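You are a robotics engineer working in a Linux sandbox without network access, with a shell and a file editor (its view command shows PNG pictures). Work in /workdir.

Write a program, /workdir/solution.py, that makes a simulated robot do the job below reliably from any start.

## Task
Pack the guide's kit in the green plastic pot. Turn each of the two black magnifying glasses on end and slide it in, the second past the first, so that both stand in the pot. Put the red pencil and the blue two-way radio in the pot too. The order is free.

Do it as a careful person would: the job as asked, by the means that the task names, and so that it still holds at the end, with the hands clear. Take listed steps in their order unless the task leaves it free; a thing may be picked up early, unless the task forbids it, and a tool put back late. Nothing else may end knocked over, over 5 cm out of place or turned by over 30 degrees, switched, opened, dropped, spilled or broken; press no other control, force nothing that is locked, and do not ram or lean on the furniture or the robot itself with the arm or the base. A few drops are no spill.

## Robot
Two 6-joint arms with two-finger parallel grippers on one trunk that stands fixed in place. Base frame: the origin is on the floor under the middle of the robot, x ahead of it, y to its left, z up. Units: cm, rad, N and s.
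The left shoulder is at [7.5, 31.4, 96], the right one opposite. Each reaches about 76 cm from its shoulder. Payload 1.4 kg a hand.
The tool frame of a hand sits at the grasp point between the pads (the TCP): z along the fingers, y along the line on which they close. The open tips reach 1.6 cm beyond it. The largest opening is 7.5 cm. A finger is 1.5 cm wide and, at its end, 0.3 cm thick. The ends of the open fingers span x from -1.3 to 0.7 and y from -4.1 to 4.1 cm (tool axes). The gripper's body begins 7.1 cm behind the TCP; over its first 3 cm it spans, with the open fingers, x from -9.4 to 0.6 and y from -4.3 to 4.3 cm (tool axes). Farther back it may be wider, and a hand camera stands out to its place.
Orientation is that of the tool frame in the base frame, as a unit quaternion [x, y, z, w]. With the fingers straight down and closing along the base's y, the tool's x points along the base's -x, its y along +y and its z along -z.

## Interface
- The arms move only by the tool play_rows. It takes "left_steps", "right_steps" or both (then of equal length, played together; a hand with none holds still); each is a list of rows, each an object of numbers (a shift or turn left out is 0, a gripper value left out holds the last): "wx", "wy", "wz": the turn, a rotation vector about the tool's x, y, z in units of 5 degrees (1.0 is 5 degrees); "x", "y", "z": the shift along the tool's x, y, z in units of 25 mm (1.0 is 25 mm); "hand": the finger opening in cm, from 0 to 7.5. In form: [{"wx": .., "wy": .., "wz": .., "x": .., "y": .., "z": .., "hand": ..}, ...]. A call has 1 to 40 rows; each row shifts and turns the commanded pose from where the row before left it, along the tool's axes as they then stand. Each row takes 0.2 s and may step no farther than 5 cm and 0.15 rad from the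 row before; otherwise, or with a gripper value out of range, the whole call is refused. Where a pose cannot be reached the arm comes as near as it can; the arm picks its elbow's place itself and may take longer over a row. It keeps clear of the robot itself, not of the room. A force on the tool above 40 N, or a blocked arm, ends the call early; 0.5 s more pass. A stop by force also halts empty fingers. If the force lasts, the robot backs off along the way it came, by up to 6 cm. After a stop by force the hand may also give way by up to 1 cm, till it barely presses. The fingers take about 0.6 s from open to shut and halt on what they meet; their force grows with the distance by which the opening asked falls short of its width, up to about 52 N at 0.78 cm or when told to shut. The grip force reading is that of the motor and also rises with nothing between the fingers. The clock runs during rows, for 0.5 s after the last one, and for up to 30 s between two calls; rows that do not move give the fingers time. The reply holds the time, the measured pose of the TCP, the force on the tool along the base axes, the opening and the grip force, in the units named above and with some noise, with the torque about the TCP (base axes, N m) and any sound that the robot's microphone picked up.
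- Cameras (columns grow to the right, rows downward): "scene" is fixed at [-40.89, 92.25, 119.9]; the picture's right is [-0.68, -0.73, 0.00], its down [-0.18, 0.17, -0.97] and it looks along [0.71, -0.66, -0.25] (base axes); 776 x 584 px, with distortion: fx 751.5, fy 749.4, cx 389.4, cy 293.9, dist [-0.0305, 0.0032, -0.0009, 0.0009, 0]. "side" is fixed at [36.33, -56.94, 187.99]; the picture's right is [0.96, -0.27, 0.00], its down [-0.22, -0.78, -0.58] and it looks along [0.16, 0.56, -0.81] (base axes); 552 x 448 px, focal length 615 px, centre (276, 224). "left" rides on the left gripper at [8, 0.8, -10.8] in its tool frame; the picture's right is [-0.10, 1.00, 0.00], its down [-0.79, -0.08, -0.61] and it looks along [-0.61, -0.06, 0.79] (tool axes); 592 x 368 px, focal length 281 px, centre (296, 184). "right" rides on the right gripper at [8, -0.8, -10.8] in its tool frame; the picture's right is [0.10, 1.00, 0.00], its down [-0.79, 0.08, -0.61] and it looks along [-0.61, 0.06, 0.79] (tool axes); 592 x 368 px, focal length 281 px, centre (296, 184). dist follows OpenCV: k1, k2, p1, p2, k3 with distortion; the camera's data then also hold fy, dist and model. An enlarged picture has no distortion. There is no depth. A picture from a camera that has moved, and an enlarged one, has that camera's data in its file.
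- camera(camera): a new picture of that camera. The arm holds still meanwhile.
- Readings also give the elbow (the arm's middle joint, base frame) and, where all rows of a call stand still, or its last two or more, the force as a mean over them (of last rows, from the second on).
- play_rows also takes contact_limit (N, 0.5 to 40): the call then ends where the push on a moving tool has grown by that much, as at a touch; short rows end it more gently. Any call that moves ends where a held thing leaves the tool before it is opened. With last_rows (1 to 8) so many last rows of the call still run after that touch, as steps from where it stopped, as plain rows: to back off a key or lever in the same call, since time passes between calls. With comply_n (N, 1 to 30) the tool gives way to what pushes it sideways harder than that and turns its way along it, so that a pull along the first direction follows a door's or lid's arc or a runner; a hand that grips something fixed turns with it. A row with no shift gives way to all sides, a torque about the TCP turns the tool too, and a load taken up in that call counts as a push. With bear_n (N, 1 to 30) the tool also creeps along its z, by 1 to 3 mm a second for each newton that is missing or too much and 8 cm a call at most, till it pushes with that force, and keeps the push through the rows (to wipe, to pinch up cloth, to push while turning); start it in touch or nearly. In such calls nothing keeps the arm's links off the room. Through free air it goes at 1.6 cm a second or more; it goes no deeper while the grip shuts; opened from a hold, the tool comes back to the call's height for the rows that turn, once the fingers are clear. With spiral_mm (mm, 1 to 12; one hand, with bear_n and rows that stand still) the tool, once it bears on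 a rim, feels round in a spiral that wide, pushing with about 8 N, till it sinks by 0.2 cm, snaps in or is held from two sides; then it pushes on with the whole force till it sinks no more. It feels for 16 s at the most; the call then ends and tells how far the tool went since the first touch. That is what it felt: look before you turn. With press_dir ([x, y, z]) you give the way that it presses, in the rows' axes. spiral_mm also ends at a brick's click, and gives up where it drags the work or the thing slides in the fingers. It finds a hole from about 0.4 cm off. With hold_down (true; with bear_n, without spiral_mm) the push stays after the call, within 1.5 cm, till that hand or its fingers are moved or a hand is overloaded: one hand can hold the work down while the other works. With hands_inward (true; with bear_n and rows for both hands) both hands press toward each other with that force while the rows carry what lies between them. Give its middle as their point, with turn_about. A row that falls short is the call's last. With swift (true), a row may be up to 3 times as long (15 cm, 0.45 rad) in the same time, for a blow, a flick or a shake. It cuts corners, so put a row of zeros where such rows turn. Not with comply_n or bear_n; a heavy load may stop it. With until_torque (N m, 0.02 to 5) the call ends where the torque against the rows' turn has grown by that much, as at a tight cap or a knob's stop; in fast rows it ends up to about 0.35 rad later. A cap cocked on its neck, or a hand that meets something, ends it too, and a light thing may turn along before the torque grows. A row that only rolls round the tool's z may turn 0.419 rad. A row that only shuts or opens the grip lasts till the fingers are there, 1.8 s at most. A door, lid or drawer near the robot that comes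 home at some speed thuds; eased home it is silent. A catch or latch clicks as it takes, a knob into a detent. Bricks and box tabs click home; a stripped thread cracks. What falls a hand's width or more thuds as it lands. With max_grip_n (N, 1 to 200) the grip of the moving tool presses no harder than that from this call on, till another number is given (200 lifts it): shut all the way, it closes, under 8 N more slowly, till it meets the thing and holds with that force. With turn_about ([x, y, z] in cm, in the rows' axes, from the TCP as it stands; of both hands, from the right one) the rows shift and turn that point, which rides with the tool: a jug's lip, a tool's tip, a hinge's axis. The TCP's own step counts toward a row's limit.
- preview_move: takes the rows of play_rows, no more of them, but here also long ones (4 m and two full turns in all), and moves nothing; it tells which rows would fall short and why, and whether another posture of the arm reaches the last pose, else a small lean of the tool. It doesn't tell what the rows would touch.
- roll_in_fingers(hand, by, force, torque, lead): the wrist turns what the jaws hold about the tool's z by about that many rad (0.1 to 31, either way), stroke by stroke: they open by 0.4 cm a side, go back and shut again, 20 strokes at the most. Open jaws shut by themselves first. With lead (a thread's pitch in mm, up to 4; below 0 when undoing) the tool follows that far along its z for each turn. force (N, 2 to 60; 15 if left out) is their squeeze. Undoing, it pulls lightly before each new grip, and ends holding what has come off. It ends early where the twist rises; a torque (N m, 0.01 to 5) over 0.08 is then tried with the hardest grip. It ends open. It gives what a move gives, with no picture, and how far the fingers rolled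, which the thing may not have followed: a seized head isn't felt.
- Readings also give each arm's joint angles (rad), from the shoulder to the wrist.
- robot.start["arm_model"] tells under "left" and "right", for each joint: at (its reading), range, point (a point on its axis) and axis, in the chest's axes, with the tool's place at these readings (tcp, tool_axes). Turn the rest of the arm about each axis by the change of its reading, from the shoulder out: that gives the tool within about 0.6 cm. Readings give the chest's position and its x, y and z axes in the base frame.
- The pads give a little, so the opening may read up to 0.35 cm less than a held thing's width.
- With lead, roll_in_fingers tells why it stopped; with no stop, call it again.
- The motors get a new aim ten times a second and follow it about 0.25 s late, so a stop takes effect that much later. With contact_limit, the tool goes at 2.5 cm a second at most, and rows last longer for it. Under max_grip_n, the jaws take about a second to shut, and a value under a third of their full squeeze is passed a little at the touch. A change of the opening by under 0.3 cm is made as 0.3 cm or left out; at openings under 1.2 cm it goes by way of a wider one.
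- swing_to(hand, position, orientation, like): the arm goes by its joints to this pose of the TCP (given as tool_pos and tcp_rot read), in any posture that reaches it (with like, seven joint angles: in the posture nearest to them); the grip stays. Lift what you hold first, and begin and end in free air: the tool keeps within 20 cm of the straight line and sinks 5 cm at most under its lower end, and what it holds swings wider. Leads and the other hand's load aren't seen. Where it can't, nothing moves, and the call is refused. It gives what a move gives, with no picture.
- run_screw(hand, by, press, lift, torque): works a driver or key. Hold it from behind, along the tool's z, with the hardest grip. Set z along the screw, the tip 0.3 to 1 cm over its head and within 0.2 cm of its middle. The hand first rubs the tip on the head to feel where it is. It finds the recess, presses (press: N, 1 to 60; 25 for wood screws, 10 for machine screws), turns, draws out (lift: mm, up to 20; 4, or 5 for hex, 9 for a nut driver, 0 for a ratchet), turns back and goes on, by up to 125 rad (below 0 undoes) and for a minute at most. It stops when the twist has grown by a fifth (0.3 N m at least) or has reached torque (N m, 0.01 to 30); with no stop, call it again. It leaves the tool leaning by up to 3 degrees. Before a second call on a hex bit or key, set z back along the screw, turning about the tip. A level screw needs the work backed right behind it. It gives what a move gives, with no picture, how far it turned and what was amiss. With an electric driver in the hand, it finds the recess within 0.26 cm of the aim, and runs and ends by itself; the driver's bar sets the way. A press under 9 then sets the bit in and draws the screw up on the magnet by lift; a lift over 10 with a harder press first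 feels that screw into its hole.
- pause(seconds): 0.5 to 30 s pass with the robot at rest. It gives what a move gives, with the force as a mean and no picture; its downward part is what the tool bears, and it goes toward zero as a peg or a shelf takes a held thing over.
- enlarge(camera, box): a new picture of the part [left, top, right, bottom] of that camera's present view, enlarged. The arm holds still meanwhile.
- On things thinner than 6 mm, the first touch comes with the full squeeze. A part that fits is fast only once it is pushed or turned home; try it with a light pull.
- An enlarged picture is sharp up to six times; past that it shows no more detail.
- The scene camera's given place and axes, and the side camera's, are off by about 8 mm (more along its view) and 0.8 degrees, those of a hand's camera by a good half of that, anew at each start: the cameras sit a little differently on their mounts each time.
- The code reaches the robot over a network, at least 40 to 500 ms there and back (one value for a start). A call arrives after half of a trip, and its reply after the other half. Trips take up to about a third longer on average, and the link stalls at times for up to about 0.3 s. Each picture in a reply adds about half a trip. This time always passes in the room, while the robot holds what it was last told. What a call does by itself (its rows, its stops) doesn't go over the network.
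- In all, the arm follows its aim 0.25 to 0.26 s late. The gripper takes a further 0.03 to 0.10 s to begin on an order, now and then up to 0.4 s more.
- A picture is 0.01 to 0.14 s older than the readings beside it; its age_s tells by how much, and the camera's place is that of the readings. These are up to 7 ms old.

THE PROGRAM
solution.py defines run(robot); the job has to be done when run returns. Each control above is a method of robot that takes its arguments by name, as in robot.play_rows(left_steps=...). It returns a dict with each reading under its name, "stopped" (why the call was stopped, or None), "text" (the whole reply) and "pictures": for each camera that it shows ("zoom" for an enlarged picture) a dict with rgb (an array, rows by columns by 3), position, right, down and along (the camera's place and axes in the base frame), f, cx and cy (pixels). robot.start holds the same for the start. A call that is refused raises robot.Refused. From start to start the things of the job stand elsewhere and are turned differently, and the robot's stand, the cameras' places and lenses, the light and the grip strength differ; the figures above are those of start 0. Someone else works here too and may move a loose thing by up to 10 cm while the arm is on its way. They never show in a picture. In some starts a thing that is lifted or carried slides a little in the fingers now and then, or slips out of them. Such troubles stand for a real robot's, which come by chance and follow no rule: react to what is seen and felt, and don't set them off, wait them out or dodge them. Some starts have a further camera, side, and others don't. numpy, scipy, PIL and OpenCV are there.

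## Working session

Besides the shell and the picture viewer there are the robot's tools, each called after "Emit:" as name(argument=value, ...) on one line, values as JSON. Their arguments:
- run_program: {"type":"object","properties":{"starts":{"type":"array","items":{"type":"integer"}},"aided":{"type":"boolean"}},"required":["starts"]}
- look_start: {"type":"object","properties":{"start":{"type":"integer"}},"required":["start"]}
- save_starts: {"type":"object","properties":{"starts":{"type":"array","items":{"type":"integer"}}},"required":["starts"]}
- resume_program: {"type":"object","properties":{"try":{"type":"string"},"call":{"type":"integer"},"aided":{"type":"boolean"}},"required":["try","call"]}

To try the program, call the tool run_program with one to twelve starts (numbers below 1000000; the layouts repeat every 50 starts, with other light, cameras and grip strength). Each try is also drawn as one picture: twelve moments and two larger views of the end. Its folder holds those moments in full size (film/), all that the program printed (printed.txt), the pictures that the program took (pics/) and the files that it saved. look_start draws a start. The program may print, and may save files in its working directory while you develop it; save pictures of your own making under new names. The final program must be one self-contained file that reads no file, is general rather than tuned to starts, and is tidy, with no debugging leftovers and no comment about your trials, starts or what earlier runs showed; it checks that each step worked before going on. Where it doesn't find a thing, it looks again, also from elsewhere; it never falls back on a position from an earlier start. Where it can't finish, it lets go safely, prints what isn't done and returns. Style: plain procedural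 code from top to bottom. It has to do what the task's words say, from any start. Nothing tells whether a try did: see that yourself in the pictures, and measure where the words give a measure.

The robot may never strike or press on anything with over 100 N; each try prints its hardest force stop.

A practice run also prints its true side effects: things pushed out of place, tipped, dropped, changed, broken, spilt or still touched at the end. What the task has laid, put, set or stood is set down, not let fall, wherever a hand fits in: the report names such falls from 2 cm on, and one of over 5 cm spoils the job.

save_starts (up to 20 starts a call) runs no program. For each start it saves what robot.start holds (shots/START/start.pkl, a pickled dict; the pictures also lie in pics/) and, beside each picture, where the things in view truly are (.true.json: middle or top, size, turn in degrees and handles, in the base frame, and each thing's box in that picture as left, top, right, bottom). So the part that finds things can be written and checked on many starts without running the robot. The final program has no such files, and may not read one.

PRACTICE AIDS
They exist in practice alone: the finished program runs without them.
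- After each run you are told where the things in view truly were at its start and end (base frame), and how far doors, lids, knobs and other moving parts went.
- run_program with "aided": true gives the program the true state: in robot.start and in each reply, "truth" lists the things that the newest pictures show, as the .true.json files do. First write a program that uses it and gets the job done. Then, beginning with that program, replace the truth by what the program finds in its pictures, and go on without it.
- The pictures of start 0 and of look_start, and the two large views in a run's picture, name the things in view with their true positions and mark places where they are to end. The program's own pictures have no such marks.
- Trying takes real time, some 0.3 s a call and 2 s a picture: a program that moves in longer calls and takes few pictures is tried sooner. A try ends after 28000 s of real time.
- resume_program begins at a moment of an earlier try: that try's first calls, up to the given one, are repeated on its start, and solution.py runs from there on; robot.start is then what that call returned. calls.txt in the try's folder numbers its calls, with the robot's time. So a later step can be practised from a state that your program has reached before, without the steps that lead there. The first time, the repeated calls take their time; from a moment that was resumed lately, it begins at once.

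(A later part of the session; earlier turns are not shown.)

View /workdir/dev/m1.png

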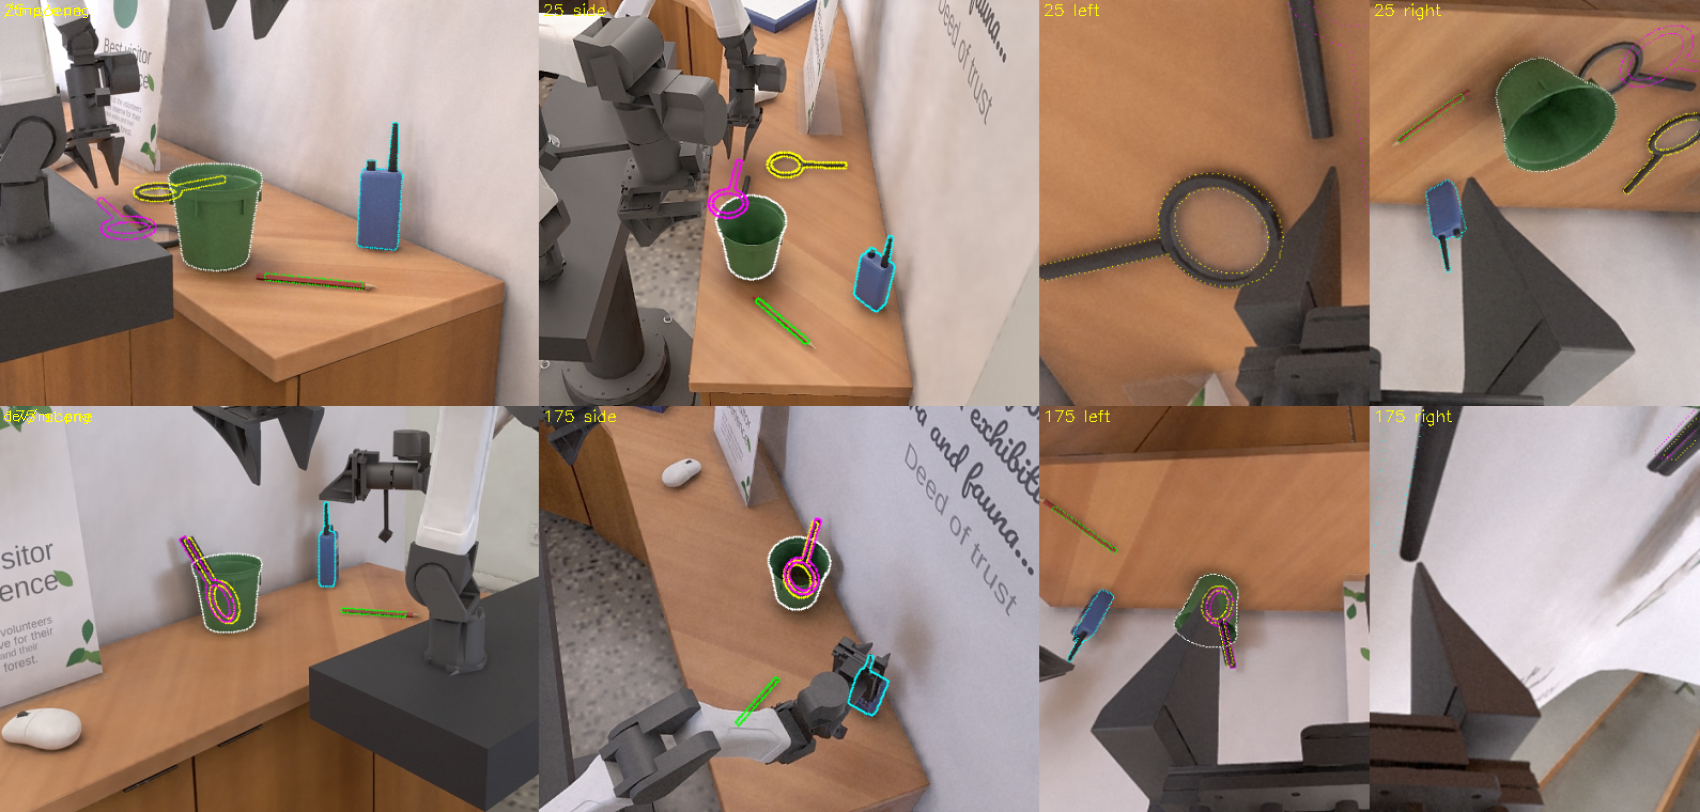

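```bash
cd /workdir && wc -l src/*.py && cat src/a_base.py src/b_vision.py
```

```text
  207 src/a_base.py
  295 src/b_vision.py
  335 src/c_world.py
  120 src/d_plan.py
  138 src/d_plan2.py
   93 src/e_move.py
  218 src/f_act.py
 1406 total
"""Pack two magnifying glasses, a two-way radio and a pencil into the green pot.

Lengths are in cm and angles in rad. A pose is a 4 x 4 matrix in the base frame. A thing's own frame has its origin at
the end that goes down into the pot, z along the thing, x across its broad side and y through its thin side.
"""
from types import SimpleNamespace

import cv2
import numpy as np
from scipy.ndimage import map_coordinates
from scipy.spatial import cKDTree
from scipy.spatial.transform import Rotation

HANDS = ('left', 'right')
STATES = ('counter', 'held', 'packed')
DEG = np.pi / 180
X, Y, Z = np.eye(3)
COUNTER_Z, COUNTER_DEPTH = 70.0, 35.0
POT_HEIGHT, POT_RADIUS, POT_FLOOR = 12.0, 6.5, 0.35

UPPER_ARM, FOREARM, WRIST_LINK, SHOULDER_OUT, ELBOW_OFFSET = 26.4, 25.23, 7.4, 2.0, 0.24
WRIST_IN_TOOL = np.array([-4.27, 0.0, -16.65])
FINGER_CUTS = [(1.55, -0.4, 0.0, 0.18), (0.5, -1.14, 0.0, 0.37), (-0.8, -2.3, 0.05, 0.57), (-2.2, -3.57, 0.1, 1.07),
               (-3.6, -5.3, 0.2, 1.68), (-4.9, -7.5, 0.25, 2.25), (-6.2, -9.4, 0.25, 2.45)]
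JOINT_LOW = np.array([-1.9, -1.5, 0.0, -1.536, -1.536, -2.06])
JOINT_HIGH = np.array([1.9, 2.06, 3.05, 1.536, 1.536, 2.06])


# ---------------------------------------------------------------- geometry

def unit(v):
    return v / np.maximum(np.linalg.norm(v, axis=-1, keepdims=True), 1e-9)


def frame(rotation, position):
    rotation, position = np.asarray(rotation, float), np.asarray(position, float)
    pose = np.zeros(np.broadcast_shapes(rotation.shape[:-2], position.shape[:-1]) + (4, 4))
    pose[..., :3, :3], pose[..., :3, 3], pose[..., 3, 3] = rotation, position, 1
    return pose


def shift(offset):
    return frame(np.eye(3), offset)


def spin(vector):
    vector = np.asarray(vector, float)
    rotation = Rotation.from_rotvec(vector.reshape(-1, 3)).as_matrix()
    return frame(rotation.reshape(vector.shape[:-1] + (3, 3)), np.zeros(3))


def turn(axis, angle):
    return spin(np.asarray(angle, float)[..., None] * axis)


def inverse(pose):
    back = np.swapaxes(pose[..., :3, :3], -1, -2)
    return frame(back, -(back @ pose[..., :3, 3:])[..., 0])


def place(pose, points):
    return points @ np.swapaxes(pose[..., :3, :3], -1, -2) + pose[..., None, :3, 3]


def difference(pose, other):
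    """The turn and the shift, along the base axes, that take other to pose."""
    return np.r_[Rotation.from_matrix(pose[:3, :3] @ other[:3, :3].T).as_rotvec(), pose[:3, 3] - other[:3, 3]]


def nudge(pose, change):
    return frame(spin(change[..., :3])[..., :3, :3] @ pose[..., :3, :3], pose[..., :3, 3] + change[..., 3:])


def combinations(*values):
    return [grid.ravel() for grid in np.meshgrid(*values, indexing='ij')]


def disc(radius, z, x=0.0, corners=12):
    angle = np.linspace(0, 2 * np.pi, corners, endpoint=False)
    return np.c_[x + radius * np.cos(angle), radius * np.sin(angle), np.full(corners, z)]


def lathe(profile, x=0.0, corners=12):
    return np.vstack([disc(radius, z, x, corners) for radius, z in profile])


def box(xs, ys, zs):
    return np.column_stack(combinations(xs, ys, zs))


def beads(start, end, radius, count):
    """A row of balls, each as x, y, z and radius."""
    return np.c_[np.linspace(start, end, count), np.full(count, radius)]


# ---------------------------------------------------------------- the things

def glass_shape():
    """Convex parts for the outline, inner points for the search, and balls for the clearance."""
    section = disc(0.5, 0, x=3.77, corners=8)
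    stations = shift([0, 0, 4.3]) @ turn(Y, np.arange(21) * np.pi / 10)
    hoops = place(stations, section)
    parts = [('black', np.vstack(hoops[i:i + 2])) for i in range(20)]
    parts.append(('black', lathe([(0.63, 8.5), (0.63, 18.25)])))
    balls = np.vstack([np.c_[hoops[:20].mean(1), np.full(20, 0.55)], beads(9.2 * Z, 17.8 * Z, 0.62, 11)])
    return SimpleNamespace(parts=parts, inner=[('black', balls[:, :3])], balls=balls, rod=0.6,
                           holds=np.outer([15.0, 16.3], Z),
                           hub=4.3 * Z, anchors=np.array([[0, 0, 15.0], [0, 0, 0.5]]), rests=[lying(0.58)])


def pencil_shape():
    """The painted part alone; room is left for the point at either end."""
    return SimpleNamespace(parts=[('red', lathe([(0.44, 0), (0.44, 12.55)]))],
                           inner=[('red', np.linspace(0.2 * Z, 12.35 * Z, 16))],
                           balls=beads(-1.0 * Z, 13.55 * Z, 0.45, 19), rod=0.4, holds=np.outer([11.5], Z),
                           hub=6.3 * Z, anchors=np.array([[0, 0, 3.0], [0, 0, 9.5]]), rests=[lying(0.4)])


def radio_shape():
    corner = lathe([(0.6 * np.cos(a), 0.6 * np.sin(a)) for a in np.linspace(-np.pi / 2, np.pi / 2, 5)], corners=8)
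    body = (box([-2.25, 2.25], [-1.03, 1.03], [0.6, 10.7])[:, None] + corner).reshape(-1, 3)
    parts = [('blue', body), ('black', lathe([(0.68, 11.3), (0.38, 18.45)], x=1.5)),
             ('black', lathe([(0.63, 11.3), (0.63, 12.7)], x=-1.5))]
    inner = [('blue', box([-2.4, 2.4], [-1.2, 1.2], [0.5, 3.8, 7.3, 10.7])),
             ('black', np.linspace([1.5, 0, 12.5], [1.5, 0, 18], 6))]
    block = box([-2, -0.7, 0.7, 2], [-0.8, 0.8], np.linspace(0.9, 10.4, 8))
    balls = np.vstack([np.c_[block, np.full(len(block), 0.9)], beads([1.5, 0, 12], [1.5, 0, 18], 0.55, 8),
                       [[-1.5, 0, 12, 0.7]]])
    rests = [np.eye(4), lying(1.65), lying(1.65) @ turn(Z, np.pi), lying(2.85) @ turn(Z, np.pi / 2),
             lying(2.85) @ turn(Z, -np.pi / 2)]
    return SimpleNamespace(parts=parts, inner=inner, balls=balls, rod=0.5,
                           holds=np.outer([15.2, 16.6], Z) + 1.5 * X,
                           hub=5.6 * Z, anchors=np.array([[0, 0, 2.0], [0, 0, 6.0]]), rests=rests)


def pot_shape():
    parts = [('green', lathe([(4.45, 0), (4.68, 0.3), (6.0, 10.5)], corners=36)),
             ('green', lathe([(6.25, 10.45), (6.48, 11.85), (6.42, 12)], corners=36))]
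    wall = lathe([(4.5 + 0.135 * z, z) for z in np.arange(0.5, 12, 1.1)], corners=36)
    return SimpleNamespace(parts=parts, inner=[('green', lathe([(4.3, 0.5), (5.1, 6), (6, 11.5)]))],
                           balls=np.c_[wall, np.full(len(wall), 0.45)], anchors=np.array([[0, 0, 3.0], [0, 0, 8.0]]),
                           hub=6 * Z, rests=[np.eye(4)])


def lying(height):
    """A thing on its broad side, its own z along the base's x."""
    return frame(np.array([Y, Z, X]).T, height * Z)


SHAPES = {'pot': pot_shape(), 'glass': glass_shape(), 'radio': radio_shape(), 'pencil': pencil_shape()}


# ---------------------------------------------------------------- the arms

def joints_for(shoulder, tool):
    """The elbow-up joint angles for tool poses. The first is the arm's bearing and the fifth is zero when straight."""
    wrist = place(tool, WRIST_IN_TOOL[None])[..., 0, :] - shoulder
    bearing = np.arctan2(wrist[..., 1], wrist[..., 0])
    out = np.stack([np.cos(bearing), np.sin(bearing), 0 * bearing], -1)
    fingers, side = tool[..., :3, 2], tool[..., :3, 0]
    yaw = np.arcsin(np.clip((fingers * np.cross(Z, out)).sum(-1), -1, 1))
    dip = (np.arctan2((fingers * out).sum(-1), fingers[..., 2]) + 1) % (2 * np.pi) - 1
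    reach = (wrist * out).sum(-1) - WRIST_LINK * np.sin(dip) - SHOULDER_OUT
    rise = wrist[..., 2] - WRIST_LINK * np.cos(dip)
    stretch = (reach ** 2 + rise ** 2 - UPPER_ARM ** 2 - FOREARM ** 2) / (2 * UPPER_ARM * FOREARM)
    bend = np.arccos(np.clip(stretch, -1, 1))
    lift = np.arctan2(reach, rise) - np.arctan2(FOREARM * np.sin(bend), UPPER_ARM + FOREARM * np.cos(bend))
    hinge = np.cos(dip)[..., None] * out - np.sin(dip)[..., None] * Z
    roll = np.arctan2((np.cross(hinge, side) * fingers).sum(-1), (hinge * side).sum(-1))
    return np.stack([bearing, lift, bend + ELBOW_OFFSET, dip - lift - bend - ELBOW_OFFSET, yaw, roll], -1)


def link_frames(shoulder, joints):
    """The frames of the upper arm, the forearm, the wrist link and the tool; each link runs along its z."""
    bearing, lift, elbow, pitch, yaw, roll = np.moveaxis(joints, -1, 0)
    upper = shift(shoulder) @ turn(Z, bearing) @ shift(SHOULDER_OUT * X) @ turn(Y, lift)
    fore = upper @ shift(UPPER_ARM * Z) @ turn(Y, elbow - ELBOW_OFFSET)
    link = fore @ shift(FOREARM * Z) @ turn(Y, pitch + ELBOW_OFFSET)
    tool = link @ shift(WRIST_LINK * Z) @ turn(X, -yaw) @ turn(Z, roll) @ shift(-WRIST_IN_TOOL)
    return upper, fore, link, tool


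def joint_room(joints):
    """The least angle left to a joint's end; each cm that the arm is short of full stretch counts as 0.08."""
    unstretched = (UPPER_ARM + FOREARM) * (1 - np.cos((joints[..., 2] - ELBOW_OFFSET) / 2))
    return np.minimum(np.minimum(joints - JOINT_LOW, JOINT_HIGH - joints).min(-1), 0.08 * unstretched)


def finger_parts(opening):
    """The two fingers as convex slices in the tool frame, from the tips back."""
    cuts = [box([0.7, back], opening / 2 + np.array([inner, outer]), [z]) for z, back, inner, outer in FINGER_CUTS]
    return [np.vstack(cuts[i:i + 2]) * [1, side, 1] for i in range(len(cuts) - 1) for side in (-1, 1)]


def hand_parts(opening):
    rail = box([0.7, -8.6], [-4.4, 4.4], [-5.6, -8.9])
    motor = lathe([(3.0, -8.9), (3.0, -20)], x=-4.27)
    stalk = box([-2, 8], [-1.2, 1.2], [-11.4, -12.8])
    camera = box([7.2, 10.4], [-2.2, 2.2], [-10.4, -13.8])
    return finger_parts(opening) + [rail, motor, stalk, camera]


def link_parts():
    """Convex parts of the upper arm, the forearm and the wrist link in their frames."""
    return ([lathe([(4.5, -4), (4.5, 30)])], [lathe([(4.6, -4), (3.4, 28)], x=-0.5)],
            [lathe([(3.6, -3), (3.6, 5)]), box([-9, 0], [-3.1, 3.1], [4.2, 10.6])])


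# ---------------------------------------------------------------- pictures

def spread_of(degrees, cm):
    return np.r_[np.broadcast_to(degrees, 3) * DEG, np.broadcast_to(cm, 3)]


EDGE_LOSS = 0.6  # pixels by which a colour ends short of a thing's outline
FINE = spread_of(3, 0.35)
LOOSE = spread_of(15, 3)
RESTING = spread_of([0.4, 0.4, 30], [6, 6, 0.08])
UNMOVED = spread_of([0.4, 0.4, 2], [0.25, 0.25, 0.08])
AS_SEEN = spread_of([5, 5, 20], [3, 3, 1.2])
IN_FINGERS = spread_of([2.5, 3, 1.2], [0.3, 0.12, 0.2])


def ramp(value, off, on):
    return np.clip((value - off) / (on - off), 0, 1)


def colour_maps(rgb):
    """For each colour that matters, how well each pixel shows it, from 0 to 1."""
    image = cv2.GaussianBlur(rgb.astype(np.float32), (0, 0), 0.7)
    red, blue = (np.log((image[..., c] + 6) / (image[..., 1] + 6)) for c in (0, 2))
    bright = image.max(2)
    bright /= max(np.percentile(bright, 75), 90)
    maps = {'green': ramp(red, 0.0, -0.28) * ramp(blue, -0.1, -0.33),
            'blue': ramp(blue - red, 0.15, 0.45),
            'red': ramp(red + blue, 0.15, 0.6) * ramp(red, 0.4, 0.65), 'bright': bright}
    maps['wood'] = ramp(red - blue, 0.28, 0.6) * ramp(red, 0.05, 0.25)
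    plain = (1 - maps['green']) * (1 - maps['blue'])
    maps['grey'] = ramp(bright, 0.85, 0.55) * plain * (1 - maps['wood'])
    maps['black'] = ramp(bright, 0.62, 0.32) * plain * ramp(red - blue, 0.8, 0.4)
    return maps


def picture_pose(picture):
    return frame(np.array([picture['right'], picture['down'], picture['along']]).T, picture['position'])


def make_view(picture, name, body, mount):
    """A picture together with its camera, which rides at mount on a body whose pose is uncertain."""
    rgb = picture['rgb']
    lens = np.array([[picture['f'], 0, picture['cx']], [0, picture.get('fy', picture['f']), picture['cy']], [0, 0, 1]])
    if picture.get('dist') is not None:
        rgb = cv2.undistort(rgb, lens, np.array(picture['dist'], float))
    return SimpleNamespace(name=name, body=body, mount=mount, focal=np.diag(lens)[:2], centre=lens[:2, 2] - 0.5,
                           size=np.array(rgb.shape[1::-1]), maps=colour_maps(rgb), rgb=rgb,
                           blocked=np.full(rgb.shape[:2], np.inf, np.float32))


def project(view, points):
    """Pixels and depths of points."""
    camera = view.body.pose @ view.mount
    local = (points - camera[:3, 3]) @ camera[:3, :3]
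    return local[..., :2] / np.maximum(local[..., 2:], 0.5) * view.focal + view.centre, local[..., 2]


def on_level(view, pixels, height):
    """The points at this height that the pixels show."""
    camera = view.body.pose @ view.mount
    rays = np.c_[(pixels - view.centre) / view.focal, np.ones(len(pixels))] @ camera[:3, :3].T
    return camera[:3, 3] + rays * ((height - camera[2, 3]) / np.minimum(rays[:, 2], -1e-3))[:, None]


def lookup(image, pixels):
    column = np.clip(pixels[..., 0] + 0.5, 0, image.shape[1] - 1).astype(int)
    return image[np.clip(pixels[..., 1] + 0.5, 0, image.shape[0] - 1).astype(int), column]


def visible(view, pixels, depth):
    inside = ((pixels > 2) & (pixels < view.size - 3)).all(-1)
    return inside & (depth > 3) & (depth < lookup(view.blocked, pixels))


def paint(view, clouds):
    """The mask of these convex parts."""
    mask = np.zeros(view.size[::-1], np.uint8)
    for cloud in clouds:
        hull = cv2.convexHull(np.clip(project(view, cloud)[0], -8000, 8000).astype(np.float32))
        cv2.fillConvexPoly(mask, np.round(hull * 8).astype(np.int32), 1, shift=3)
    return mask


def block(view, clouds, margin, ahead=0.0):
    """Notes from which depth on the parts, grown by margin, hide what lies behind them."""
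    for cloud in clouds:
        depth = project(view, cloud)[1]
        if depth.max() > 1:
            mask = cv2.distanceTransform(1 - paint(view, [cloud]), cv2.DIST_L2, 3)
            mask = mask <= margin * view.focal[0] / max(depth.mean(), 8)
            view.blocked[mask] = np.minimum(view.blocked[mask], depth.min() - ahead)


# ---------------------------------------------------------------- fitting shapes to pictures

def body_at(pose, spread):
    """A pose to be fitted, with what is expected of it and how far it may turn and shift from that."""
    return SimpleNamespace(pose=pose, expected=pose, spread=np.asarray(spread, float), holder=None)


def outline(view, parts, pose):
    """Points on the visible outline in the thing's frame, their outward normals in the picture and their colours."""
    points, normals, colours = [], [], []
    for colour, cloud in parts:
        pixels, depth = project(view, place(pose, cloud))
        corners = cv2.convexHull(pixels.astype(np.float32), returnPoints=False)[:, 0]
        following = np.roll(corners, -1)
        sides = pixels[following] - pixels[corners]
        lengths = np.linalg.norm(sides, axis=1) + 1e-6
        ends = np.cumsum(lengths)
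        spacing = max(0.35 * view.focal[0] / max(depth.mean(), 5), 1.5, ends[-1] / 200)
        along = np.arange(spacing / 2, ends[-1], spacing)
        side = np.searchsorted(ends, along)
        back = ((ends[side] - along) / lengths[side])[:, None]
        points.append(cloud[corners[side]] * back + cloud[following[side]] * (1 - back))
        normals.append(unit(sides[side][:, ::-1] * [1, -1]))
        colours += [colour] * len(side)
    points, normals, colours = np.vstack(points), np.vstack(normals), np.array(colours)
    pixels, depth = project(view, place(pose, points))
    inside = ((pixels > 0) & (pixels < view.size)).all(1)
    outer = (lookup(paint(view, [place(pose, cloud) for _, cloud in parts]), pixels + 1.8 * normals) == 0) | ~inside
    keep = outer & visible(view, pixels, depth)
    return points[keep], normals[keep], colours[keep], keep.sum() / max(outer.sum(), 1)


def find_edges(view, parts, pose, reach):
    """Looks along the outline's normals, up to reach cm, for where the thing's colour ends."""
    points, normals, colours, share = outline(view, parts, pose)
    if len(points) < 12:
        return None
    pixels, depth = project(view, place(pose, points))
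    scale = view.focal[0] / depth.mean()
    step = max(0.5, scale / 16)
    count = int(max(reach * scale, 1.6) / step) + 1
    offsets = np.arange(-count - 3, count + 4) * step
    probes = pixels[:, None] + offsets[:, None] * normals[:, None]
    profile = np.zeros(probes.shape[:2])
    for colour in set(colours):
        line = probes[colours == colour]
        profile[colours == colour] = map_coordinates(view.maps[colour], [line[..., 1], line[..., 0]], order=1,
                                                     mode='nearest')
    width = 2 * count + 1
    fall = sum(profile[:, 3 - k:3 - k + width] - profile[:, 3 + k:3 + k + width] for k in (1, 2, 3)) / 3
    offsets = offsets[3:-3]
    best = (fall * (1 - 0.5 * (offsets / offsets[-1]) ** 2)).argmax(1)
    strength = fall[np.arange(len(best)), best]
    weight = np.maximum(fall - 0.6 * strength[:, None], 0) * (np.abs(np.arange(width) - best[:, None]) <= 3) + 1e-9
    offset = weight @ offsets / weight.sum(1)
    good = (strength > 0.3) & (best > 0) & (best < width - 1)
    if good.sum() < 10:
        return None
    close = good & (np.abs(offset - np.median(offset[good])) < 0.7 + 0.08 * scale)
    return SimpleNamespace(view=view, points=points[good], normals=normals[good], scale=scale, share=share,
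                           edges=(pixels + offset[:, None] * normals)[good], quality=close.mean())


def misfit(sighting):
    """How far each outline point lies outside its edge, and the change of that with the thing and with the camera."""
    view, thing = sighting.view, sighting.body.pose
    camera = view.body.pose @ view.mount
    points = place(thing, sighting.points)
    pixels, depth = project(view, points)
    slope = sighting.normals * view.focal
    slope = np.c_[slope, -(sighting.normals * (pixels - view.centre)).sum(1)] / depth[:, None] @ camera[:3, :3].T
    by_thing = np.c_[np.cross(points - thing[:3, 3], slope), slope]
    by_camera = -np.c_[np.cross(points - view.body.pose[:3, 3], slope), slope]
    return ((pixels - sighting.edges) * sighting.normals).sum(1), by_thing, by_camera


def slippage(body):
    """How far a held body has left its place in the fingers, in units of IN_FINGERS, with the slopes of that."""
    tool, implied = body.holder.pose, body.pose @ inverse(body.in_hand)
    by_holder = -np.kron(np.eye(2), tool[:3, :3].T) / IN_FINGERS[:, None]
    lever = np.eye(6)
    lever[3:, :3] = np.cross(np.eye(3), implied[:3, 3] - body.pose[:3, 3]).T
    return -by_holder @ difference(implied, tool), -by_holder @ lever, by_holder


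def adjust(bodies, sightings, tolerances):
    """Moves the bodies till the outlines lie on their edges. Each sighting may have blurred edges of its own."""
    start = {id(body): 6 * i for i, body in enumerate(bodies)}
    size = 6 * len(bodies) + len(sightings)
    blur = np.zeros(len(sightings))
    for tolerance in tolerances:
        stiffness = np.r_[np.concatenate([body.spread for body in bodies]), [0.6 + 0.05 * s.scale for s in sightings]] ** -2.0
        matrix = np.diag(stiffness)
        pull = stiffness * np.concatenate([difference(body.pose, body.expected) for body in bodies] + [blur])
        terms = [(*slippage(body), body, body.holder, np.ones(6), None) for body in bodies if body.holder is not None]
        for i, sighting in enumerate(sightings):
            error, by_thing, by_camera = misfit(sighting)
            error = error + blur[i] - EDGE_LOSS
            noise = 0.35 + 0.025 * sighting.scale
            weight = min(1, 20 / len(error)) / noise ** 2 / (1 + (error / (noise + tolerance * sighting.scale)) ** 2)
            terms.append((error, by_thing, by_camera, sighting.body, sighting.view.body, weight, 6 * len(bodies) + i))
            sighting.error = np.median(np.abs(error)) / noise
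        for error, by_first, by_second, first, second, weight, blurred in terms:
            slopes = np.zeros((len(error), size))
            if blurred is not None:
                slopes[:, blurred] = 1
            for body, slope in ((first, by_first), (second, by_second)):
                if id(body) in start:
                    slopes[:, start[id(body)]:start[id(body)] + 6] = slope
            matrix += slopes.T @ (slopes * weight[:, None])
            pull += slopes.T @ (weight * error)
        change = -np.linalg.solve(matrix, pull)
        blur += change[6 * len(bodies):]
        for i, body in enumerate(bodies):
            body.pose = nudge(body.pose, change[6 * i:6 * i + 6])


def trace(views, parts, guess, spread, reaches=(1.0, 0.6, 0.35, 0.25)):
    """Fits a shape to the pictures, starting near the answer. Gives the sightings that bear it out."""
    body = body_at(guess, spread)
    sightings = []
    for reach in reaches:
        sightings = [s for s in (find_edges(view, parts, body.pose, reach) for view in views) if s is not None]
        for sighting in sightings:
            sighting.body = body
        adjust([body], sightings, (reach / 2, reach / 4, reach / 8))
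    for sighting in sightings:
        error = misfit(sighting)[0]
        keep = np.abs(error - np.median(error)) < 1.0 + 0.12 * sighting.scale
        sighting.points, sighting.normals, sighting.edges = (
            sighting.points[keep], sighting.normals[keep], sighting.edges[keep])
    return [s for s in sightings if s.quality > 0.45 and s.share > 0.15 and len(s.points) >= 10]


def support(sightings):
    return sum(s.quality ** 2 * s.share for s in sightings)


def evidence(view, colour, depth):
    """A map of where a colour shows. Of black, only what is as thin as a handle counts."""
    scale = view.focal[0] / max(depth, 10)
    image = view.maps[colour]
    if colour == 'black':
        image = cv2.morphologyEx(image, cv2.MORPH_TOPHAT, np.ones((int(2.6 * scale) + 2,) * 2, np.uint8))
    return cv2.GaussianBlur(image, (0, 0), max(0.25 * scale, 0.5))


def likeness(views, shape, poses):
    """For each pose, how well the pictures show the thing's colours at its inner points."""
    values = []
    for view in views:
        for colour, points in shape.inner:
            pixels, depth = project(view, place(poses, points))
            shown = lookup(evidence(view, colour, np.median(depth[:, 0])), pixels)
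            values.append(np.where(visible(view, pixels, depth), shown, 0.25))
    return np.hstack(values).mean(1)


def best_fit(views, shape, poses, score, spread, tries):
    """Traces the likeliest few poses that differ and gives the sightings of the best."""
    marks = place(poses, shape.balls[::max(len(shape.balls) // 5, 1), :3])
    score, fits = score.copy(), [[]]
    while len(fits) <= tries and score.max(initial=0) > 0.26:
        best = score.argmax()
        fits.append(trace(views, shape.parts, poses[best], spread))
        score[np.linalg.norm(marks - marks[best], axis=2).max(1) < 1.3] = 0
    return max(fits, key=support)


def scatter(poses, pivot, spread, count):
    """Poses strewn about the given ones, turned about their point pivot."""
    change = np.random.default_rng(0).normal(size=(count, len(poses), 6)) * spread
    change[0] = 0
    return (nudge(poses @ shift(pivot), change) @ shift(-pivot)).reshape(-1, 4, 4)


def fit_near(views, shape, pose, pivot, strew, spread, count):
    """Finds a thing near the pose at which it is expected."""
    poses = scatter(pose[None], pivot, strew, count)
    score = likeness(views, shape, poses)
    poses = scatter(poses[np.argsort(-score)[:count // 60]], shape.anchors.mean(0), np.minimum(strew, FINE), 20)
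    away = np.linalg.norm(place(poses, shape.anchors) - place(pose, shape.anchors), axis=2).mean(1)
    return best_fit(views, shape, poses, likeness(views, shape, poses) - 0.01 * away, spread, 2)


def resting_poses(view, shape, rests):
    """Poses on the counter that put the thing's colour where the picture has it."""
    depth = project(view, np.array([50, 5, COUNTER_Z]))[1]
    rows, columns = np.nonzero((evidence(view, shape.inner[0][0], depth) > 0.35) & np.isinf(view.blocked))
    turns = turn(Z, np.arange(0, 360, 360 if shape is SHAPES['pot'] else 7.5) * DEG)
    poses = []
    for rest in rests:
        for anchor in place(rest, shape.anchors):
            spots = on_level(view, np.c_[columns, rows], COUNTER_Z + anchor[2])
            spots = spots[(spots[:, 0] > 22) & (spots[:, 0] < 85) & (np.abs(spots[:, 1]) < 65)]
            spots = np.unique(np.round(spots / 0.7), axis=0) * 0.7
            spots = spots[::len(spots) * len(rests) // 1200 + 1]
            spots[:, 2] = COUNTER_Z + anchor[2]
            poses.append((shift(spots)[:, None] @ turns @ shift(-anchor) @ rest).reshape(-1, 4, 4))
    return np.vstack(poses)
```

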